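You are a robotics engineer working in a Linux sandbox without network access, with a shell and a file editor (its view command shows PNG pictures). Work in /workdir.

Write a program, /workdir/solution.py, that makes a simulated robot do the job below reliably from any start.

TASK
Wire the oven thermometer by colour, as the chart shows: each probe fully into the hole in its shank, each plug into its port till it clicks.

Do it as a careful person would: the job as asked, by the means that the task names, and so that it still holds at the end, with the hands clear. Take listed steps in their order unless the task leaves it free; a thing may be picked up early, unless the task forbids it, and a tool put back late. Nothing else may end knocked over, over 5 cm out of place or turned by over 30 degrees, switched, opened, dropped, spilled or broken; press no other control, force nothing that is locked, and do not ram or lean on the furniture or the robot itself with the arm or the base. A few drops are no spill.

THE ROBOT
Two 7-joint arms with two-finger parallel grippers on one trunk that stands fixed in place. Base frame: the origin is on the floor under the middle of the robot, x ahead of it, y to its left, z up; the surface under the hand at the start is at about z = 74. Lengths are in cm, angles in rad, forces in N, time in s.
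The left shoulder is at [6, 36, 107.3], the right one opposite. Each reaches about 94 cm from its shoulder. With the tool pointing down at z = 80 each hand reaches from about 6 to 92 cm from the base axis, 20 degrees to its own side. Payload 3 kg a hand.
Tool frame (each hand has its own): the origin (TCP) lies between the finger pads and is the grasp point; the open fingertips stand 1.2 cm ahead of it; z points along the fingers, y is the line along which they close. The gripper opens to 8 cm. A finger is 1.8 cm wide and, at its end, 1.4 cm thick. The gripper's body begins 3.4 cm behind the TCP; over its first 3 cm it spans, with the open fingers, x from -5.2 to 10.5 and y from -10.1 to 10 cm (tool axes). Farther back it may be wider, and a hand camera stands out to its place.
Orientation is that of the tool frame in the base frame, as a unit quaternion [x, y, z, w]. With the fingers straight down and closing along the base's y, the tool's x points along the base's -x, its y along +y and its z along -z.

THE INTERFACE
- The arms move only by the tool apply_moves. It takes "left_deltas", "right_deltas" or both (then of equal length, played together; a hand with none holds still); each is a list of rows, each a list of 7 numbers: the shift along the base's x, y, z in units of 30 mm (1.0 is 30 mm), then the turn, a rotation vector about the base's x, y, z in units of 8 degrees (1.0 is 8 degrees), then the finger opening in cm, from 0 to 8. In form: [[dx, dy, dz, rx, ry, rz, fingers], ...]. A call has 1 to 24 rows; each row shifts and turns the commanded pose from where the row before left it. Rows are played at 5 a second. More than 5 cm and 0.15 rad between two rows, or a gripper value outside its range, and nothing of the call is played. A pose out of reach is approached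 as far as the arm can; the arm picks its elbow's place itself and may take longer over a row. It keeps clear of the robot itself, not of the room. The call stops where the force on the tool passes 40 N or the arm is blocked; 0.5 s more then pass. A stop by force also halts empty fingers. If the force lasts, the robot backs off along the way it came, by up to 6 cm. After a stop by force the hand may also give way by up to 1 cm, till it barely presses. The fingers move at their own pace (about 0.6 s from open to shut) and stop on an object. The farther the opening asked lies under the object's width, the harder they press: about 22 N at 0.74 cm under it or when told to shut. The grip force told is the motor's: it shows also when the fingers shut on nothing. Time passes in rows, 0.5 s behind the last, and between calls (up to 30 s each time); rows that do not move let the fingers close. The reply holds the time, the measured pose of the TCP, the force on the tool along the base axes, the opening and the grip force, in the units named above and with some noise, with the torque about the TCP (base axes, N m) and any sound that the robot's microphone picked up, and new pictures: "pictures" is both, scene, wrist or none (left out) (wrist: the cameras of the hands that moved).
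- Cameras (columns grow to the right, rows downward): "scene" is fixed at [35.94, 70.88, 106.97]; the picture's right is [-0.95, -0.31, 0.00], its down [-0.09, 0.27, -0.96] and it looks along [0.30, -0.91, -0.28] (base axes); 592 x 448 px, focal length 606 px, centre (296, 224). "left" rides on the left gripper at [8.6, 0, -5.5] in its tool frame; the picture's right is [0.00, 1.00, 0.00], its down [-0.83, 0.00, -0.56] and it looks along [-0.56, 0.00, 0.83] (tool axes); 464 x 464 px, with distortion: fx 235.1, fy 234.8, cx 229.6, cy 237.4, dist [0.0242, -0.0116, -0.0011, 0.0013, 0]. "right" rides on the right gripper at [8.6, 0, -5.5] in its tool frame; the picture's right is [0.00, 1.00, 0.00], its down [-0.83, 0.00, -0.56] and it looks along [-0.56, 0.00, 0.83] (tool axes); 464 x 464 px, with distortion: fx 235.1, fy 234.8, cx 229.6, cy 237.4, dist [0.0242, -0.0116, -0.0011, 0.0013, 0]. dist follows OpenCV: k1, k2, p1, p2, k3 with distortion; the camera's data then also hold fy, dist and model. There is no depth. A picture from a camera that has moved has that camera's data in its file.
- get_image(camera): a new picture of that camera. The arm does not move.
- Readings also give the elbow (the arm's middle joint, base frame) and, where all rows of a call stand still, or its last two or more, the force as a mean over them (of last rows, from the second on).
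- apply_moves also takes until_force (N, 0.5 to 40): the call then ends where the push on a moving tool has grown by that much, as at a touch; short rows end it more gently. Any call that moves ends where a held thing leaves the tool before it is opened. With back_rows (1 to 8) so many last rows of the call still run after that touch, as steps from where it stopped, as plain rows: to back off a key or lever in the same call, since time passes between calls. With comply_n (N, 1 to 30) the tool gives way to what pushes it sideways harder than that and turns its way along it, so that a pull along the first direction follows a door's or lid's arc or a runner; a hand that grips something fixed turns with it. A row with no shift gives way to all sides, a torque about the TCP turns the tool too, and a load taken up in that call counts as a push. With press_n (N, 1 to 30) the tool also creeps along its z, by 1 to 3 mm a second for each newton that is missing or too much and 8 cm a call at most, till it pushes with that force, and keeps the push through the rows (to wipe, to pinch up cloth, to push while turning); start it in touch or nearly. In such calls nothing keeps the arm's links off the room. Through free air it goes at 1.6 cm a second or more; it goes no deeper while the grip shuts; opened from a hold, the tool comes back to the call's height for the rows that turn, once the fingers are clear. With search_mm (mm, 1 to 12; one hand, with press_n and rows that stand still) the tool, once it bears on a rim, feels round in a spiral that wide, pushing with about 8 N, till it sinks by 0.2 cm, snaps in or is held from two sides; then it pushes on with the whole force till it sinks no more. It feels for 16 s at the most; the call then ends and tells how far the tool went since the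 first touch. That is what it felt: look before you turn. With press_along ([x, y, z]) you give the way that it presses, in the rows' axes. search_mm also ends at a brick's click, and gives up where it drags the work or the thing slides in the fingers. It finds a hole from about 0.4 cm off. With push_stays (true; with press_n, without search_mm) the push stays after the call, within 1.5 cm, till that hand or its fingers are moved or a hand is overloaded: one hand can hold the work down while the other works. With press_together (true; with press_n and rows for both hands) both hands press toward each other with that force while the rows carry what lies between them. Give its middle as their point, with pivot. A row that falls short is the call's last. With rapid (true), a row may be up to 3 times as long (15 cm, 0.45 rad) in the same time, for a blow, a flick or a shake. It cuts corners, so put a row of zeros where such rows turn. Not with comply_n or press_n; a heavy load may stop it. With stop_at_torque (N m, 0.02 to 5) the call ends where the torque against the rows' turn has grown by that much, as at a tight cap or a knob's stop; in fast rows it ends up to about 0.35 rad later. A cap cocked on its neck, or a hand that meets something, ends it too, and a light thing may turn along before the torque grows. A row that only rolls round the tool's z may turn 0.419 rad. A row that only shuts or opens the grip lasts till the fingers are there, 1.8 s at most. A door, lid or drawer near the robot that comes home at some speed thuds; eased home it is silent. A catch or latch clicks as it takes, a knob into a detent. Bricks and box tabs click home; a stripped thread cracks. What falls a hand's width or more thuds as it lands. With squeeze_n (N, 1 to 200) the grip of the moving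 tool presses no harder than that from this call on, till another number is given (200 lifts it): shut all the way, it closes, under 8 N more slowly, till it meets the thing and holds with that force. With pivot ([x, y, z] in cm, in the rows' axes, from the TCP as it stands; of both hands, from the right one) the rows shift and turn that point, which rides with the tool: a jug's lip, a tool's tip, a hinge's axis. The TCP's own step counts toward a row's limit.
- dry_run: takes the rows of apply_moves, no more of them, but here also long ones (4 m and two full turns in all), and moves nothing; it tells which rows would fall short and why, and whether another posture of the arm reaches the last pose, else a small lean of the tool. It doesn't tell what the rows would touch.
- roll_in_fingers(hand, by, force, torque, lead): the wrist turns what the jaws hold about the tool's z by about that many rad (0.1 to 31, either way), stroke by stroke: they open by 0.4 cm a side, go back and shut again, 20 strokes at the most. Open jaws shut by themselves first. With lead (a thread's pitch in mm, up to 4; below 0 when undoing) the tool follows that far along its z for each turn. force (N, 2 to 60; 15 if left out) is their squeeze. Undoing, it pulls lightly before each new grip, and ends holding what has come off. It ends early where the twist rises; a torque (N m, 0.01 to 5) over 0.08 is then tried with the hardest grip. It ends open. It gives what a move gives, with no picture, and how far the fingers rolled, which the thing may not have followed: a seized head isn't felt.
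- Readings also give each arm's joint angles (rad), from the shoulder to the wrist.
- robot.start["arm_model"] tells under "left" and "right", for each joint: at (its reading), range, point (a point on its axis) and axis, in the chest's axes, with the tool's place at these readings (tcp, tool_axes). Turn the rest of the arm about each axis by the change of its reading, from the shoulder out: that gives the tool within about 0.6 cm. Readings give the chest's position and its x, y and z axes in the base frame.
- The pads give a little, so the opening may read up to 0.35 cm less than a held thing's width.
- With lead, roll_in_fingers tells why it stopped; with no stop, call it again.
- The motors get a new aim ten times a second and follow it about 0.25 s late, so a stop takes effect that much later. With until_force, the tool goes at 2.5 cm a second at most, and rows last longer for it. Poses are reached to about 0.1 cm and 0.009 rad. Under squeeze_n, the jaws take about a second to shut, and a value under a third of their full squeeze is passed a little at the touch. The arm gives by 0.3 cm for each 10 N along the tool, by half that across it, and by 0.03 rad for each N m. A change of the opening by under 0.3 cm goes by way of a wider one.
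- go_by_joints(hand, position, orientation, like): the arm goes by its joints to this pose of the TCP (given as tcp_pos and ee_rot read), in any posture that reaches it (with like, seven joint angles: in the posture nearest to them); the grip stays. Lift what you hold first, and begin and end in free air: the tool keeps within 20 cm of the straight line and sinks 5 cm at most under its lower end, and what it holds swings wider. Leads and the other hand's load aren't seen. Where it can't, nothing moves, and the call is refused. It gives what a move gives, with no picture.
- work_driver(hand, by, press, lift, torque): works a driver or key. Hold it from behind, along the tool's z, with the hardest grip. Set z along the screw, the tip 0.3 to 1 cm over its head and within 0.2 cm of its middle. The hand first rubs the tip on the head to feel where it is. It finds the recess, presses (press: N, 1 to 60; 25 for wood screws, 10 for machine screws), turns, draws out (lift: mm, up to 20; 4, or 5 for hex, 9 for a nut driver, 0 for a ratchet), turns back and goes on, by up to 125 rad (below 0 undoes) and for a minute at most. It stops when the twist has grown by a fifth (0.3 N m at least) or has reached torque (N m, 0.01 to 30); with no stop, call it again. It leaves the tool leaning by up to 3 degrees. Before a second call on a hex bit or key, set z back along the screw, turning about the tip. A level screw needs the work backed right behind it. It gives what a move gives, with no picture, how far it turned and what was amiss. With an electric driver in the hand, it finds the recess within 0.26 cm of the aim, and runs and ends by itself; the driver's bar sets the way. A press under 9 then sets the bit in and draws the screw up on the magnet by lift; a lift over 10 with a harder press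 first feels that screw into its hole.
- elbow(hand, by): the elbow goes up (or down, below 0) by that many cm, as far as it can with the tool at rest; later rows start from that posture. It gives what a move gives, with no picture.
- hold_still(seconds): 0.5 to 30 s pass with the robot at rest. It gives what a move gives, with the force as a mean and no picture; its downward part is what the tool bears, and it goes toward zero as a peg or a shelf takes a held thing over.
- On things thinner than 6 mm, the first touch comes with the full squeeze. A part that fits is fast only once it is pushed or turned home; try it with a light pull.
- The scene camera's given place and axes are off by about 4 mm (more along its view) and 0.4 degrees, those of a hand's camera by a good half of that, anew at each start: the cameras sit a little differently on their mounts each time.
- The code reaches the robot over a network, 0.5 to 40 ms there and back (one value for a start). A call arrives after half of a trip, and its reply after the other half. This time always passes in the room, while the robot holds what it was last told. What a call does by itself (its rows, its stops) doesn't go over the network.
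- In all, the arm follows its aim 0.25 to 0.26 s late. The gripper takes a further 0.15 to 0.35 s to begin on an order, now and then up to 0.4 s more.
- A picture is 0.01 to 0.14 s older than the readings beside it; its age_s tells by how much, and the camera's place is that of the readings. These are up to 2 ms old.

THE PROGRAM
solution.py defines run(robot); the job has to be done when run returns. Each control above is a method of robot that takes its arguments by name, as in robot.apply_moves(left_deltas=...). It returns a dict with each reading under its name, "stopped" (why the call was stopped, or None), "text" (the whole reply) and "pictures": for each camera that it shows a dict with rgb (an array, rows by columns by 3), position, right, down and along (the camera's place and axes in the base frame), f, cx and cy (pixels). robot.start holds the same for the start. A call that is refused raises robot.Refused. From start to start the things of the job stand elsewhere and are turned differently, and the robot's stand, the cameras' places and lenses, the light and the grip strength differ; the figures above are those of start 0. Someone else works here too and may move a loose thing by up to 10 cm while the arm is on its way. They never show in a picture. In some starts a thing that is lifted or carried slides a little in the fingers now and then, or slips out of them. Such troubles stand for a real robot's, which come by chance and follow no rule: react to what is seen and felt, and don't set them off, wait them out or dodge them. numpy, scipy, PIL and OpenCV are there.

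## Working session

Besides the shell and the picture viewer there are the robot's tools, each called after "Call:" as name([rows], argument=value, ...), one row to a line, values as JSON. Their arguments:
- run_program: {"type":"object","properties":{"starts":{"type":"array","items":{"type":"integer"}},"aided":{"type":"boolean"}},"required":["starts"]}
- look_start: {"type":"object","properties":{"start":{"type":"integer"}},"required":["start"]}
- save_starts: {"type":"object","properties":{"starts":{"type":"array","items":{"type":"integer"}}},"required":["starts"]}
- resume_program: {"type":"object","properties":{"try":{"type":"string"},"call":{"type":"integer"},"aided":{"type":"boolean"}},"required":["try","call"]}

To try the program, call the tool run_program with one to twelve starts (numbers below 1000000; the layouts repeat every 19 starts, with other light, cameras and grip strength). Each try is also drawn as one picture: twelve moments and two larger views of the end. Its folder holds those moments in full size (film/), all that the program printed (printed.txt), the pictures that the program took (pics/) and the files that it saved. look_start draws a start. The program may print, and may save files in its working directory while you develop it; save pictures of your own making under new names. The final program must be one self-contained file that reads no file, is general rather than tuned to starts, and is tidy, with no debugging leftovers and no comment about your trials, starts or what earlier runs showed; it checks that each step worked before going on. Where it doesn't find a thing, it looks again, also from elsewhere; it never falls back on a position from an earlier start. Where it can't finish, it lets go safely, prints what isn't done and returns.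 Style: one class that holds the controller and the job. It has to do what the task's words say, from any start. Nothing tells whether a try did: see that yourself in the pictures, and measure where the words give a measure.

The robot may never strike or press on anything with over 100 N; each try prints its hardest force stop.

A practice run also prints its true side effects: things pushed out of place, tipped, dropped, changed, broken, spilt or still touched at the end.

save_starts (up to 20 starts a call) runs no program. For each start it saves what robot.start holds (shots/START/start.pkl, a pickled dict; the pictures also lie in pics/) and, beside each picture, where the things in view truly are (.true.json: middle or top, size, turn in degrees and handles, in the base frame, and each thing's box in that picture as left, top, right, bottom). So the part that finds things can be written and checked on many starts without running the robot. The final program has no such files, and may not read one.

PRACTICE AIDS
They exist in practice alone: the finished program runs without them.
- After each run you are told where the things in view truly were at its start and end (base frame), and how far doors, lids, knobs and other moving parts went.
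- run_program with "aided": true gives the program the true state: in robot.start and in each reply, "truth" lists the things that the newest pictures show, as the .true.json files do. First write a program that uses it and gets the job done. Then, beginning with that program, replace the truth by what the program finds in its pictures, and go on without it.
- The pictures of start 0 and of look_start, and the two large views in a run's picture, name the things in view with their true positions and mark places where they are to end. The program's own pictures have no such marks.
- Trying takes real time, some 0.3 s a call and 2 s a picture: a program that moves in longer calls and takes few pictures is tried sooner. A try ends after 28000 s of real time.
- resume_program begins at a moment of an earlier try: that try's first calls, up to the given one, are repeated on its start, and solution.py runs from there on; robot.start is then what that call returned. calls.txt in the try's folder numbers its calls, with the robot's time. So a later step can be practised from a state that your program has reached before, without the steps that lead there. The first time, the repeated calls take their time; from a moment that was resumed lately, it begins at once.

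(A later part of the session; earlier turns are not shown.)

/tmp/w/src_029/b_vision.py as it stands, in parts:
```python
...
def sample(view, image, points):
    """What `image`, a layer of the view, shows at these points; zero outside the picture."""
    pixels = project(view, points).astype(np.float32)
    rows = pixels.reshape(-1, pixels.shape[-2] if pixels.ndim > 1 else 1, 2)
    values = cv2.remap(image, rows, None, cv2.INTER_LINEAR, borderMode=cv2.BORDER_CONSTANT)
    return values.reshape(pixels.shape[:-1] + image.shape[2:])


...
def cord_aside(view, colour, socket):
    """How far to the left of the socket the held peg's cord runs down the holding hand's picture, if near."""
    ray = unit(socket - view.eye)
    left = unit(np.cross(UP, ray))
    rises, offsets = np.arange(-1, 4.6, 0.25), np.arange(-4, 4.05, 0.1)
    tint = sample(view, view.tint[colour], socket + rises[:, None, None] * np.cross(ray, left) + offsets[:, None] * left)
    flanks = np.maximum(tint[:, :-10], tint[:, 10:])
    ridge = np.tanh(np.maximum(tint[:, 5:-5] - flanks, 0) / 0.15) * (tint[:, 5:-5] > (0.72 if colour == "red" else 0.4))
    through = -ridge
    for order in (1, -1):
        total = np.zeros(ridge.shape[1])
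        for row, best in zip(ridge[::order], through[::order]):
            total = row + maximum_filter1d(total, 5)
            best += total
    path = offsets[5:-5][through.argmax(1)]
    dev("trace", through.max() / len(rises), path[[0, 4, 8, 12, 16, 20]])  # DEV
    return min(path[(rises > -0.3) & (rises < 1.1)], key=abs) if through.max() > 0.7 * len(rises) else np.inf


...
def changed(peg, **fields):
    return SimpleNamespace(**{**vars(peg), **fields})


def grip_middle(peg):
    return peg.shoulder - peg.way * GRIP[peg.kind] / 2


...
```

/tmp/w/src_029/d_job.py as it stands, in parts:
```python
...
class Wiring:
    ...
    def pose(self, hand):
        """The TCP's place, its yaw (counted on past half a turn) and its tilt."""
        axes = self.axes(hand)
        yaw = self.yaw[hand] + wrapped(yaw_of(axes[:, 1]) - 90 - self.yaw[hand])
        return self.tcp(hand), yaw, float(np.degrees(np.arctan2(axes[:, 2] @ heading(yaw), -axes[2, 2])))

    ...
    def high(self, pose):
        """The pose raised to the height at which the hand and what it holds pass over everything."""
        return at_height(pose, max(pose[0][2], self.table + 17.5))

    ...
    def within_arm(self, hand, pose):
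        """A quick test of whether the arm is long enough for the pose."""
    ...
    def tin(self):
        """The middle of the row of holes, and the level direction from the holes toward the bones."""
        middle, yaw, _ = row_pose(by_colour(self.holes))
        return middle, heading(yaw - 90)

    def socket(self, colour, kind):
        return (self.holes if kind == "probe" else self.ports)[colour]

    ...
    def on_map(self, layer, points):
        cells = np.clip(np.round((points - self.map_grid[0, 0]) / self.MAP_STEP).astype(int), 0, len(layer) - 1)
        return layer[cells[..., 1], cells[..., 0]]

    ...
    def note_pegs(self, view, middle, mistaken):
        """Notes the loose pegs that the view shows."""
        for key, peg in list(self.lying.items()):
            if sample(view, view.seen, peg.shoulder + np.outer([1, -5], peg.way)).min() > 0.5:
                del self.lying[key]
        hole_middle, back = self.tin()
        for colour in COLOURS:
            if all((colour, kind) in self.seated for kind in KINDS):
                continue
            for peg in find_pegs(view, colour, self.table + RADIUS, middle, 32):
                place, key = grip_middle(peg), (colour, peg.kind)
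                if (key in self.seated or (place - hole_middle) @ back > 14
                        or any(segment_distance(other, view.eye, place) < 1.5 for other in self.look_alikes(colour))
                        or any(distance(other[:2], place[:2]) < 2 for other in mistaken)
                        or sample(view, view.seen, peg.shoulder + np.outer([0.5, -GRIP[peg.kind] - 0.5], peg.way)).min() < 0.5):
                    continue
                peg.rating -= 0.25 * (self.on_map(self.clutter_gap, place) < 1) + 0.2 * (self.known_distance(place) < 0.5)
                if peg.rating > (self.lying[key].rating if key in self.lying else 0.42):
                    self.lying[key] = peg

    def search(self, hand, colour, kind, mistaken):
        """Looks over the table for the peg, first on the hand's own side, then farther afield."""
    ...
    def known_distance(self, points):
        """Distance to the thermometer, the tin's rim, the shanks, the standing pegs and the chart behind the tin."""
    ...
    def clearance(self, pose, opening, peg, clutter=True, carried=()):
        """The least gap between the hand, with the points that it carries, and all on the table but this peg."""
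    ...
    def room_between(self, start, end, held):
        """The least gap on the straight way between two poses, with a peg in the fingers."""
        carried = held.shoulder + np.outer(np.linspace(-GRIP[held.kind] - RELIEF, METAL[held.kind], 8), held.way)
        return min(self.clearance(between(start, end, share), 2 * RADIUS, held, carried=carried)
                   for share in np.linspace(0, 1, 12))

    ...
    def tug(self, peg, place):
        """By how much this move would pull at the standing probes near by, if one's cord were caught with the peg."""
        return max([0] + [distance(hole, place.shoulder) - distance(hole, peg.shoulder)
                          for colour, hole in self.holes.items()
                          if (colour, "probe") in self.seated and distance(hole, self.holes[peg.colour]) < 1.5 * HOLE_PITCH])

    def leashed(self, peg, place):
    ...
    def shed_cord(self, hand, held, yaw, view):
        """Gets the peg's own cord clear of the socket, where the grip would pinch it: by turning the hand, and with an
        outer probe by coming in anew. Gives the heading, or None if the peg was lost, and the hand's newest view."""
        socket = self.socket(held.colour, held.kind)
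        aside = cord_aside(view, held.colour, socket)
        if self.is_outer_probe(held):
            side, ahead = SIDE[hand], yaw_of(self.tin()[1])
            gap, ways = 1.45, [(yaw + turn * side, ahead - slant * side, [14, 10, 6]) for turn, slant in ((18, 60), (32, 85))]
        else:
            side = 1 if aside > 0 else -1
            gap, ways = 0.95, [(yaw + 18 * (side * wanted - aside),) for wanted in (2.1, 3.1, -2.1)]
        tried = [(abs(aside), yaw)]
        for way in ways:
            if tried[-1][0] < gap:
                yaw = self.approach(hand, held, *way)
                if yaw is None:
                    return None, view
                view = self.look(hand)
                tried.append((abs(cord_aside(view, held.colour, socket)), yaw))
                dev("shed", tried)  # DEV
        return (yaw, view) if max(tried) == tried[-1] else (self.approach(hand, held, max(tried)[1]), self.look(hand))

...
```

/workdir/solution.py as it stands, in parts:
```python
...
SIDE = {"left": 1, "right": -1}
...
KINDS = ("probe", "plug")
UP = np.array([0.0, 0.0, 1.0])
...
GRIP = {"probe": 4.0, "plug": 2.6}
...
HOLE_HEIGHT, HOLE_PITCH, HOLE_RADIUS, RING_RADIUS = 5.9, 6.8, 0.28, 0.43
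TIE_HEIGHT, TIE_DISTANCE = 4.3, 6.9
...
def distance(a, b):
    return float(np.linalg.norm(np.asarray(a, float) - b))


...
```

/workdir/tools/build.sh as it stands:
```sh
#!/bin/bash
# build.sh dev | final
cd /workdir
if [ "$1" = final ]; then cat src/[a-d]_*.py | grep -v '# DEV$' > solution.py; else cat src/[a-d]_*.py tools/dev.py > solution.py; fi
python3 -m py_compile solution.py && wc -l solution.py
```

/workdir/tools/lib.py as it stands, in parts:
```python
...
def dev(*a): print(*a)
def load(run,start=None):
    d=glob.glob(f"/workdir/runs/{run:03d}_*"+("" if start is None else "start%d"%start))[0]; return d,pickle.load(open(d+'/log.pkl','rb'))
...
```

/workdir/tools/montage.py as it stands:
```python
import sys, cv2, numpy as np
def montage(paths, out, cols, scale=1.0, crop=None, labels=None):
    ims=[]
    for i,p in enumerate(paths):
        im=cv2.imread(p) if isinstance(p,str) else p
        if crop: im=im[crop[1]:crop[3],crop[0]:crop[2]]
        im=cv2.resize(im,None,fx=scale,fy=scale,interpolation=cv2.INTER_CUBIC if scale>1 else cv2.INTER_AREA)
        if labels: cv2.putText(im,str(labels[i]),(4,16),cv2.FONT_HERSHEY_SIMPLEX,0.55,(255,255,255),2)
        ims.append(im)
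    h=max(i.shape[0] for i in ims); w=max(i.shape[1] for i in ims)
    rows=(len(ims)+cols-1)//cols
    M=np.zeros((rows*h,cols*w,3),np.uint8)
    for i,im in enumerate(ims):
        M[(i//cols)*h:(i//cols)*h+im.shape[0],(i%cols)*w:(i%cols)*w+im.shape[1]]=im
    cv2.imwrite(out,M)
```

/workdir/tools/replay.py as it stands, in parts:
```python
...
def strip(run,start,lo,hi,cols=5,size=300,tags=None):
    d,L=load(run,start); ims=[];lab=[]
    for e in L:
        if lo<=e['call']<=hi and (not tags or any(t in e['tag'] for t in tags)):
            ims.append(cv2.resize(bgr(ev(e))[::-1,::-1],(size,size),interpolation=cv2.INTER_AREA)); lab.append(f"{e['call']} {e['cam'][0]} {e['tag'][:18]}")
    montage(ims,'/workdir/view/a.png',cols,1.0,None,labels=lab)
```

```bash
cd /workdir && cat tools/replay.py tools/resume.py; cat tools/lib.py | head -60
```

```text
__name__='x'
exec(open('/workdir/tools/top.py').read())
exec(open('/workdir/src/d_job.py').read())
import re
def dev(*a): pass
def job_at(L,call):
    """Wiring as it was just after the look of this call; maps rebuilt from search and inspect views."""
    J=Wiring(SimpleNamespace(start={'chest position':[0,0,107.3]}))
    for e in L:
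        if e['call']>call: break
        if e['holes']:
            J.ports,J.holes,J.table,J.lying=e['ports'],e['holes'],e['table'],dict(e['lying']); J.seated={k:True for k in e['seated']}
            if any(k in e['tag'] for k in('<search','inspect')): J.update_map(ev(e))
            last=e
    J.reading=last['read']
    return J,last
def found(d):
    for l in open(d+'/dev.txt'):
        w=l.split()
        if len(w)>4 and w[2]=='found':
            m=re.search(r'\[([^\]]*)\] (\S+)',l.split('] ',1)[1]); sh=np.array(list(map(float,m.group(1).split())))
            yield int(w[0][1:]),SimpleNamespace(colour=w[3],kind=w[4],shoulder=sh,way=-heading(float(m.group(2))),rating=float(w[6])),l
def strip(run,start,lo,hi,cols=5,size=300,tags=None):
    d,L=load(run,start); ims=[];lab=[]
    for e in L:
        if lo<=e['call']<=hi and (not tags or any(t in e['tag'] for t in tags)):
            ims.append(cv2.resize(bgr(ev(e))[::-1,::-1],(size,size),interpolation=cv2.INTER_AREA)); lab.append(f"{e['call']} {e['cam'][0]} {e['tag'][:18]}")
    montage(ims,'/workdir/view/a.png',cols,1.0,None,labels=lab)
# resume.py RUN START CALL 'code': dev build whose run() restores the logged state and executes code (job, held = last held peg)
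import sys; A=sys.argv[1:]
exec(open('/workdir/tools/replay.py').read())
import base64,zlib,subprocess
d,L=load(int(A[0]),int(A[1])); call=int(A[2]); J,e=job_at(L,call)
st={k:v for k,v in vars(J).items() if k not in('robot','reading','map_grid','clutter_gap','cord_gap')}
st['mount']={h:[x for x in L if x['cam']==h][-1]['mount'] for h in HANDS}
W=[x for x in L if 'watch' in x]; w=min(W,key=lambda x:abs(x['call']-call))
hand=other_hand(w['cam']); held=in_tool(w['watch'],np.array(w['read'][hand+'_tcp_pos']),Rotation.from_quat(w['read'][hand+'_ee_rot']).as_matrix())
S0=pickle.load(open('/workdir/shots/0/start.pkl','rb'))
blob=base64.b64encode(zlib.compress(pickle.dumps((st,held,J.map_grid[240,240],{h:S0[h+'_joint angles'] for h in HANDS})))).decode()
subprocess.run(['/workdir/tools/build.sh','dev'])
s=open('/workdir/solution.py').read()
code='\n'.join('        '+l for l in A[3].split('\n'))
s=s.replace('        job.work()\n',f'''        import base64, zlib, __main__
        st, held, mid, home = pickle.loads(zlib.decompress(base64.b64decode("{blob}")))
        vars(job).update(st); job.map_grid = level_grid(mid, 60, job.MAP_STEP); job.taken = held
        job.clutter_gap, job.cord_gap = (cv2.distanceTransform((~m).astype(np.uint8), cv2.DIST_L2, 5) * job.MAP_STEP for m in (job.clutter, job.cords.any(-1)))
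        job.reading = dict(robot.start)
        for h in HANDS:
            job.opening[h] = 0.0 if job.reading[h + "_finger_force"] > 5 else round(job.reading[h + "_grip_width"], 1) - 0.1; robot.start[h + "_joint angles"] = home[h]
        globals()["CAP"] += job.reading["time"]
{code}
''')
open('/workdir/solution.py','w').write(s)
import sys,os,pickle,json,glob,time
import numpy as np, cv2
np.set_printoptions(precision=2,suppress=True,linewidth=200)
exec('\n'.join(open(f).read() for f in sorted(glob.glob('/workdir/src/[a-c]_*.py'))))
sys.path.insert(0,'/workdir/tools')
from montage import montage
def vw(pic,read,h,mount=np.zeros(6)):
    return make_view(pic,np.array(read[h+'_tcp_pos']),Rotation.from_quat(read[h+'_ee_rot']).as_matrix(),read[h+'_grip_width'],mount)
def start_views(n):
    S=pickle.load(open(f'/workdir/shots/{n}/start.pkl','rb')); T={}
    for f in glob.glob(f'/workdir/shots/{n}/pics/*.true.json'):
        for t in json.load(open(f))['things']: T[t['name']]=t
    return {h:vw(S['pictures'][h],S,h) for h in HANDS},T
def draw_peg(im,view,peg,col=(255,255,255),s=1):
    a,b,c=[tuple(np.round(project(view,peg.shoulder+peg.way*k)*s).astype(int)) for k in (METAL[peg.kind],0,-GRIP[peg.kind])]
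    cv2.line(im,a,b,(255,0,255),1); cv2.line(im,b,c,col,1); cv2.putText(im,f'{peg.kind[:2]}{peg.rating:.2f}',(c[0]+4,c[1]),0,.4,col,1)
def bgr(view): return np.ascontiguousarray(view.rgb[...,::-1].astype(np.uint8))
def dev(*a): print(*a)
def load(run,start=None):
    d=glob.glob(f"/workdir/runs/{run:03d}_*"+("" if start is None else "start%d"%start))[0]; return d,pickle.load(open(d+'/log.pkl','rb'))
def ev(e): return vw(e['pic'],e['read'],e['cam'],e['mount'])
def at(L,call): return min(L,key=lambda e:abs(e['call']-call))
def show(items,cols=4,scale=1.0,crop=None):
    E=[]
    for run,start,calls in items:
        d,L=load(run,start); E+=[(start,at(L,c)) for c in calls]
    montage([e['pic']['rgb'][...,::-1].copy() for _,e in E],'/workdir/view/a.png',cols,scale,crop,labels=[f"s{s} {e['call']} {e['tag']}" for s,e in E])
```

```bash
cd /workdir && cat > /tmp/w/push_stats.py <<'E'
exec(open('/workdir/tools/lib.py').read())
import re
for run in (17,23,24,25,26,27,28,29):
    for d in sorted(glob.glob(f'/workdir/runs/{run:03d}_*')):
        if not os.path.exists(d+'/log.pkl'): continue
        L=pickle.load(open(d+'/log.pkl','rb')); last={}
        for e in L:
            for t in e['truth'] or []:
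                if 'centre' in t: last[t['name']]=t
        P=[]
        for l in open(d+'/dev.txt'):
            w=l.split()
            if len(w)<3: continue
            if w[2] in('pushed','searched'):
                m=re.search(r'\] (-?[\d.]+) (True|False) \[(.*)\]',l); P.append((w[2][0],float(m.group(1)),m.group(2)[0],float(m.group(3).split()[2])))
            if w[2]=='regripped': P.append(('R',l.split('regripped')[1].strip()))
            if w[2]=='RESULT':
                n=w[3]+' '+w[4]; z=last.get(n,{}).get('centre',[0,0,0])[2]
                good=(80.5<z<80.8) if w[4]=='probe' else (78.2<z<78.45)
                dep=[p[1] for p in P if p[0]!='R']
                odd=len(P)>1 and w[4]=='probe' or len(P)>2 or (dep and dep[-1]<(3.48 if w[4]=='probe' else 1.29))
                if odd or not good: print(d[-12:],n,round(z,2),'OK ' if good else 'BAD',w[-1],P)
                P=[]
E
python3 /tmp/w/push_stats.py
```

```text
/017_start20 yellow probe 80.9 BAD True [('p', 3.41, 'F', 1.8), ('p', 3.52, 'T', 18.5)]
/017_start22 blue plug 78.3 OK  True [('s', 1.21, 'F', 0.2), ('p', 1.29, 'F', 1.3), ('p', 1.44, 'T', 0.0)]
/017_start23 yellow probe 80.6 OK  True [('p', 3.46, 'T', 0.9)]
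/017_start32 red probe 80.9 BAD False [('p', 3.4, 'T', 3.5)]
/017_start32 green probe 79.3 BAD True [('p', 3.64, 'T', 0.4)]
/017_start33 red plug 78.4 OK  True [('s', 1.27, 'T', -1.6)]
/024_start24 yellow probe 80.6 OK  True [('p', 2.48, 'F', -1.6), ('p', 3.65, 'T', 14.9)]
/024_start36 yellow probe 80.6 OK  True [('p', 2.13, 'F', 0.5), ('p', 3.67, 'T', 19.8)]
/024_start39 yellow plug 78.6 BAD True [('s', 1.23, 'F', 0.4), ('p', 1.26, 'F', 1.6), ('p', 1.28, 'T', 2.3)]
/024_start41 red probe 80.6 OK  True [('p', 2.02, 'F', -0.2), ('p', 3.53, 'T', 16.7)]
/024_start41 red plug 78.6 BAD False [('p', 1.22, 'F', 1.1), ('p', 1.22, 'F', 1.8), ('p', 1.19, 'T', 3.5)]
/024_start51 green plug 78.3 OK  True [('s', 0.76, 'F', 0.4), ('p', 0.81, 'F', 0.6), ('p', 1.31, 'T', 0.0)]
/024_start70 blue probe 80.9 BAD True [('p', 3.35, 'F', 2.1), ('p', 3.59, 'T', 17.5)]
/024_start70 green probe 79.7 BAD True [('p', 3.54, 'T', 1.3)]
/024_start70 green plug 78.3 OK  False [('s', 0.07, 'F', 8.9), ('s', 0.12, 'F', 8.9), ('s', 0.06, 'F', 7.4)]
027_start108 red probe 80.9 BAD False [('p', 3.44, 'F', 2.9), ('p', 3.52, 'T', 18.2)]
/027_start50 green plug 78.5 BAD False [('s', 1.14, 'T', -0.7)]
/027_start54 red probe 74.7 BAD False [('p', 1.04, 'F', 1.0), ('p', 4.5, 'F', -0.2), ('R', '[-0.03 -0.08 -5.56] False [-0.5 -0.2 -0.3]')]
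/027_start58 yellow probe 80.6 OK  False [('s', -0.06, 'F', 7.7)]
/027_start58 green probe 80.9 BAD False [('p', 3.37, 'F', 2.7), ('p', 3.56, 'T', 18.8)]
/027_start60 blue plug 78.3 OK  False [('s', 0.96, 'F', 0.6), ('p', 1.15, 'F', -2.5), ('p', 1.36, 'T', 14.6)]
/027_start77 green probe 80.9 BAD False [('p', 3.36, 'F', 1.0), ('p', 3.43, 'T', 18.0)]
028_start127 green plug 78.4 OK  True [('s', 1.27, 'T', -1.0)]
/028_start42 blue probe 80.9 BAD False [('p', 3.36, 'F', 2.7), ('p', 3.48, 'T', 5.3)]
/028_start55 green probe 80.6 OK  True [('p', 2.16, 'F', 2.2), ('p', 3.6, 'T', 17.7)]
/029_start43 yellow probe 80.6 OK  True [('p', 2.42, 'F', -1.7), ('p', 3.69, 'T', 14.7)]
/029_start59 green probe 80.7 OK  False [('p', 3.45, 'F', 0.3), ('p', 3.61, 'T', 18.9)]
/029_start59 blue plug 78.3 OK  False [('s', 0.73, 'F', 2.3), ('p', 0.77, 'F', -0.4), ('p', 0.98, 'F', -1.2), ('p', 1.24, 'T', 20.1)]
/029_start64 yellow plug 78.3 OK  True [('s', 0.84, 'F', 1.9), ('p', 0.85, 'F', 0.9), ('p', 1.41, 'T', 19.3)]
/029_start68 green probe 80.6 OK  True [('p', 3.46, 'T', 0.1)]
```

```bash
cd /workdir && cp -r src /tmp/w/src_030 && tools/build.sh final && awk 'length>120 {print FILENAME":"FNR": "length": "$0}' src/*.py | grep -v '# DEV$'; grep -n "dev" solution.py; python3 - <<'E'
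import ast,re,collections
s=open('/workdir/solution.py').read(); t=ast.parse(s)
names=collections.Counter(n.id for n in ast.walk(t) if isinstance(n,ast.Name) and isinstance(n.ctx,ast.Load))
names.update(n.attr for n in ast.walk(t) if isinstance(n,ast.Attribute) and isinstance(n.ctx,ast.Load))
for n in ast.walk(t):
    if isinstance(n,(ast.FunctionDef,ast.ClassDef)) and not names[n.name]: print('unused def',n.name)
    if isinstance(n,ast.Name) and isinstance(n.ctx,ast.Store) and not names[n.id] and n.id!='_': print('unused name',n.id,n.lineno)
    if isinstance(n,ast.Attribute) and isinstance(n.ctx,ast.Store) and not names[n.attr]: print('unused attr',n.attr,n.lineno)
    if isinstance(n,ast.alias) and not names[n.asname or n.name]: print('unused import',n.name)
for f in ast.walk(t):
    if isinstance(f,ast.FunctionDef):
        ld={n.id for n in ast.walk(f) if isinstance(n,ast.Name) and isinstance(n.ctx,ast.Load)}
        st={n.id for n in ast.walk(f) if isinstance(n,ast.Name) and isinstance(n.ctx,ast.Store)}|{a.arg for a in f.args.args}
        if st-ld-{'_','self'}: print(f.name,'unused locals',st-ld-{'_','self'})
E
```

```text
1524 solution.py
src/b_vision.py:15: 121:         focal=np.array([picture["f"], picture.get("fy", picture["f"])]), centre=np.array([picture["cx"], picture["cy"]]))
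src/b_vision.py:185: 121:     """For each colour and each of these holes: how plainly such a tie shows on its shank, with the bone along `back`."""
src/b_vision.py:334: 121:     tint = sample(view, view.tint[colour], socket + rises[:, None, None] * np.cross(ray, left) + offsets[:, None] * left)
src/d_job.py:119: 123:         self.snapped = self.snapped or any("heard" in line and "snap" in line for line in self.reading["text"].split("\n"))
src/d_job.py:317: 122:         self.clutter_gap, self.cord_gap = (cv2.distanceTransform((~mask).astype(np.uint8), cv2.DIST_L2, 5) * self.MAP_STEP
src/d_job.py:326: 122:         places = [self.ports[colour], self.holes[colour] + self.tin()[1] * TIE_DISTANCE + UP * (TIE_HEIGHT - HOLE_HEIGHT)]
src/d_job.py:344: 128:                         or sample(view, view.seen, peg.shoulder + np.outer([0.5, -GRIP[peg.kind] - 0.5], peg.way)).min() < 0.5):
src/d_job.py:346: 122:                 peg.rating -= 0.25 * (self.on_map(self.clutter_gap, place) < 1) + 0.2 * (self.known_distance(place) < 0.5)
src/d_job.py:408: 122:                 free = [(axis, still) for axis in np.eye(3)] + [(still, UP * 0.5), (still, np.cross(UP, guess.way) * 0.6)]
src/d_job.py:494: 123:         return (-100 < pose[1] * SIDE[hand] < 60 and self.within_arm(hand, self.high(pose)) and self.within_arm(hand, pose)
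src/d_job.py:513: 125:                           if (colour, "probe") in self.seated and distance(hole, self.holes[peg.colour]) < 1.5 * HOLE_PITCH])
src/d_job.py:599: 123:                 zip(spots, openings, crowding > 0.4, underfoot > 0.35), range(-360, 361, 180), (0, 15, -15), (0, 20, -20)):
src/d_job.py:611: 126:                     best[turn, tilt] = SimpleNamespace(cost=cost, spot=spot, opening=float(opening), pose=pose, caught=caught,
src/d_job.py:612: 123:                                                        place=place, peg=changed(peg, shoulder=place - way * spot, way=way))
src/d_job.py:616: 121:         """The best pinch that the mover reaches, with the pose in which it lays the peg down and the peg's new place."""
src/d_job.py:795: 126:             gap, ways = 1.45, [(yaw + turn * side, ahead - slant * side, [14, 10, 6]) for turn, slant in ((18, 60), (32, 85))]
src/d_job.py:814: 124:         clear = (end for end in ends if self.within_arm(hand, self.high(end)) and self.room_between(start, end, held) > 0.5)
src/d_job.py:860: 121:         """Corrects the socket's place if the view, with its usual error, shows it this clearly; tells whether it did."""
unused def run
unused def __init__
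cord_aside unused locals {'best'}
```

```bash
cd /workdir && cat > /tmp/w/wrap.py <<'E'
def rep(f, pairs):
    s=open(f).read()
    for a,b in pairs:
        assert s.count(a)==1,(s.count(a),a)
        s=s.replace(a,b)
    open(f,'w').write(s)
rep('/workdir/src/b_vision.py',[
('''        focal=np.array([picture["f"], picture.get("fy", picture["f"])]), centre=np.array([picture["cx"], picture["cy"]]))''',
'''        focal=np.array([picture["f"], picture.get("fy", picture["f"])]),
        centre=np.array([picture["cx"], picture["cy"]]))'''),
('''"""For each colour and each of these holes: how plainly such a tie shows on its shank, with the bone along `back`."""''',
'''"""For each colour and hole: how plainly such a tie shows on the hole's shank, with the bone along `back`."""'''),
('''    tint = sample(view, view.tint[colour], socket + rises[:, None, None] * np.cross(ray, left) + offsets[:, None] * left)
''','''    points = socket + rises[:, None, None] * np.cross(ray, left) + offsets[:, None] * left
    tint = sample(view, view.tint[colour], points)
'''),
('''        total = np.zeros(ridge.shape[1])
        for row, best in zip(ridge[::order], through[::order]):
            total = row + maximum_filter1d(total, 5)
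            best += total
''','''        total = np.zeros(ridge.shape[1])
        for row in range(len(rises))[::order]:
            total = ridge[row] + maximum_filter1d(total, 5)
            through[row] += total
'''),
])
rep('/workdir/src/d_job.py',[
('''        self.snapped = self.snapped or any("heard" in line and "snap" in line for line in self.reading["text"].split("\\n"))
''','''        self.snapped |= any("heard" in line and "snap" in line for line in self.reading["text"].splitlines())
'''),
('''        self.clutter_gap, self.cord_gap = (cv2.distanceTransform((~mask).astype(np.uint8), cv2.DIST_L2, 5) * self.MAP_STEP
                                           for mask in (self.clutter, self.cords.any(-1)))
''','''        self.clutter_gap, self.cord_gap = (
            cv2.distanceTransform((~mask).astype(np.uint8), cv2.DIST_L2, 5) * self.MAP_STEP
            for mask in (self.clutter, self.cords.any(-1)))
'''),
('''        places = [self.ports[colour], self.holes[colour] + self.tin()[1] * TIE_DISTANCE + UP * (TIE_HEIGHT - HOLE_HEIGHT)]
        return places + [self.socket(colour, kind) + UP * height for kind in KINDS if (colour, kind) in self.seated
                         for height in (1, GRIP[kind] - 0.5)]
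''','''        tie = self.holes[colour] + self.tin()[1] * TIE_DISTANCE + UP * (TIE_HEIGHT - HOLE_HEIGHT)
        standing = [self.socket(colour, kind) + UP * height for kind in KINDS if (colour, kind) in self.seated
                    for height in (1, GRIP[kind] - 0.5)]
        return [self.ports[colour], tie, *standing]
'''),
('''                place, key = grip_middle(peg), (colour, peg.kind)
''','''                place, key = grip_middle(peg), (colour, peg.kind)
                ends = peg.shoulder + np.outer([0.5, -GRIP[peg.kind] - 0.5], peg.way)
'''),
('''                        or sample(view, view.seen, peg.shoulder + np.outer([0.5, -GRIP[peg.kind] - 0.5], peg.way)).min() < 0.5):
''','''                        or sample(view, view.seen, ends).min() < 0.5):
'''),
('''                peg.rating -= 0.25 * (self.on_map(self.clutter_gap, place) < 1) + 0.2 * (self.known_distance(place) < 0.5)
''','''                peg.rating -= 0.25 * (self.on_map(self.clutter_gap, place) < 1)
                peg.rating -= 0.2 * (self.known_distance(place) < 0.5)
'''),
('''                free = [(axis, still) for axis in np.eye(3)] + [(still, UP * 0.5), (still, np.cross(UP, guess.way) * 0.6)]
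''','''                turns = [(still, UP * 0.5), (still, np.cross(UP, guess.way) * 0.6)]
                free = [(axis, still) for axis in np.eye(3)] + turns
'''),
('''        return (-100 < pose[1] * SIDE[hand] < 60 and self.within_arm(hand, self.high(pose)) and self.within_arm(hand, pose)
                and self.clearance(pose, self.OPEN, peg) > room)
''','''        return (-100 < pose[1] * SIDE[hand] < 60 and self.within_arm(hand, self.high(pose))
                and self.within_arm(hand, pose) and self.clearance(pose, self.OPEN, peg) > room)
'''),
('''        return max([0] + [distance(hole, place.shoulder) - distance(hole, peg.shoulder)
                          for colour, hole in self.holes.items()
                          if (colour, "probe") in self.seated and distance(hole, self.holes[peg.colour]) < 1.5 * HOLE_PITCH])
''','''        near = [hole for colour, hole in self.holes.items()
                if (colour, "probe") in self.seated and distance(hole, self.holes[peg.colour]) < 1.5 * HOLE_PITCH]
        return max([0] + [distance(hole, place.shoulder) - distance(hole, peg.shoulder) for hole in near])
'''),
('''                zip(spots, openings, crowding > 0.4, underfoot > 0.35), range(-360, 361, 180), (0, 15, -15), (0, 20, -20)):
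''','''                zip(spots, openings, crowding > 0.4, underfoot > 0.35),
                range(-360, 361, 180), (0, 15, -15), (0, 20, -20)):
'''),
('''                    best[turn, tilt] = SimpleNamespace(cost=cost, spot=spot, opening=float(opening), pose=pose, caught=caught,
                                                       place=place, peg=changed(peg, shoulder=place - way * spot, way=way))
''','''                    best[turn, tilt] = SimpleNamespace(
                        cost=cost, spot=spot, opening=float(opening), pose=pose, caught=caught, place=place,
                        peg=changed(peg, shoulder=place - way * spot, way=way))
'''),
('''"""The best pinch that the mover reaches, with the pose in which it lays the peg down and the peg's new place."""''',
'''"""The best pinch that the mover reaches, the pose in which it lays the peg down, and the peg's new place."""'''),
('''            gap, ways = 1.45, [(yaw + turn * side, ahead - slant * side, [14, 10, 6]) for turn, slant in ((18, 60), (32, 85))]
''','''            gap = 1.45
            ways = [(yaw + turn * side, ahead - slant * side, [14, 10, 6]) for turn, slant in ((18, 60), (32, 85))]
'''),
('''            gap, ways = 0.95, [(yaw + 18 * (side * wanted - aside),) for wanted in (2.1, 3.1, -2.1)]
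''','''            gap = 0.95
            ways = [(yaw + 18 * (side * wanted - aside),) for wanted in (2.1, 3.1, -2.1)]
'''),
('''        clear = (end for end in ends if self.within_arm(hand, self.high(end)) and self.room_between(start, end, held) > 0.5)
''','''        clear = (end for end in ends
                 if self.within_arm(hand, self.high(end)) and self.room_between(start, end, held) > 0.5)
'''),
('''"""Corrects the socket's place if the view, with its usual error, shows it this clearly; tells whether it did."""''',
'''"""Corrects the socket's place if the view, with its usual error, shows it this clearly; tells if it did."""'''),
])
E
python3 /tmp/w/wrap.py && tools/build.sh final && awk 'length>120' solution.py | wc -l && tools/build.sh dev
```

```text
1536 solution.py
0
1641 solution.py
```

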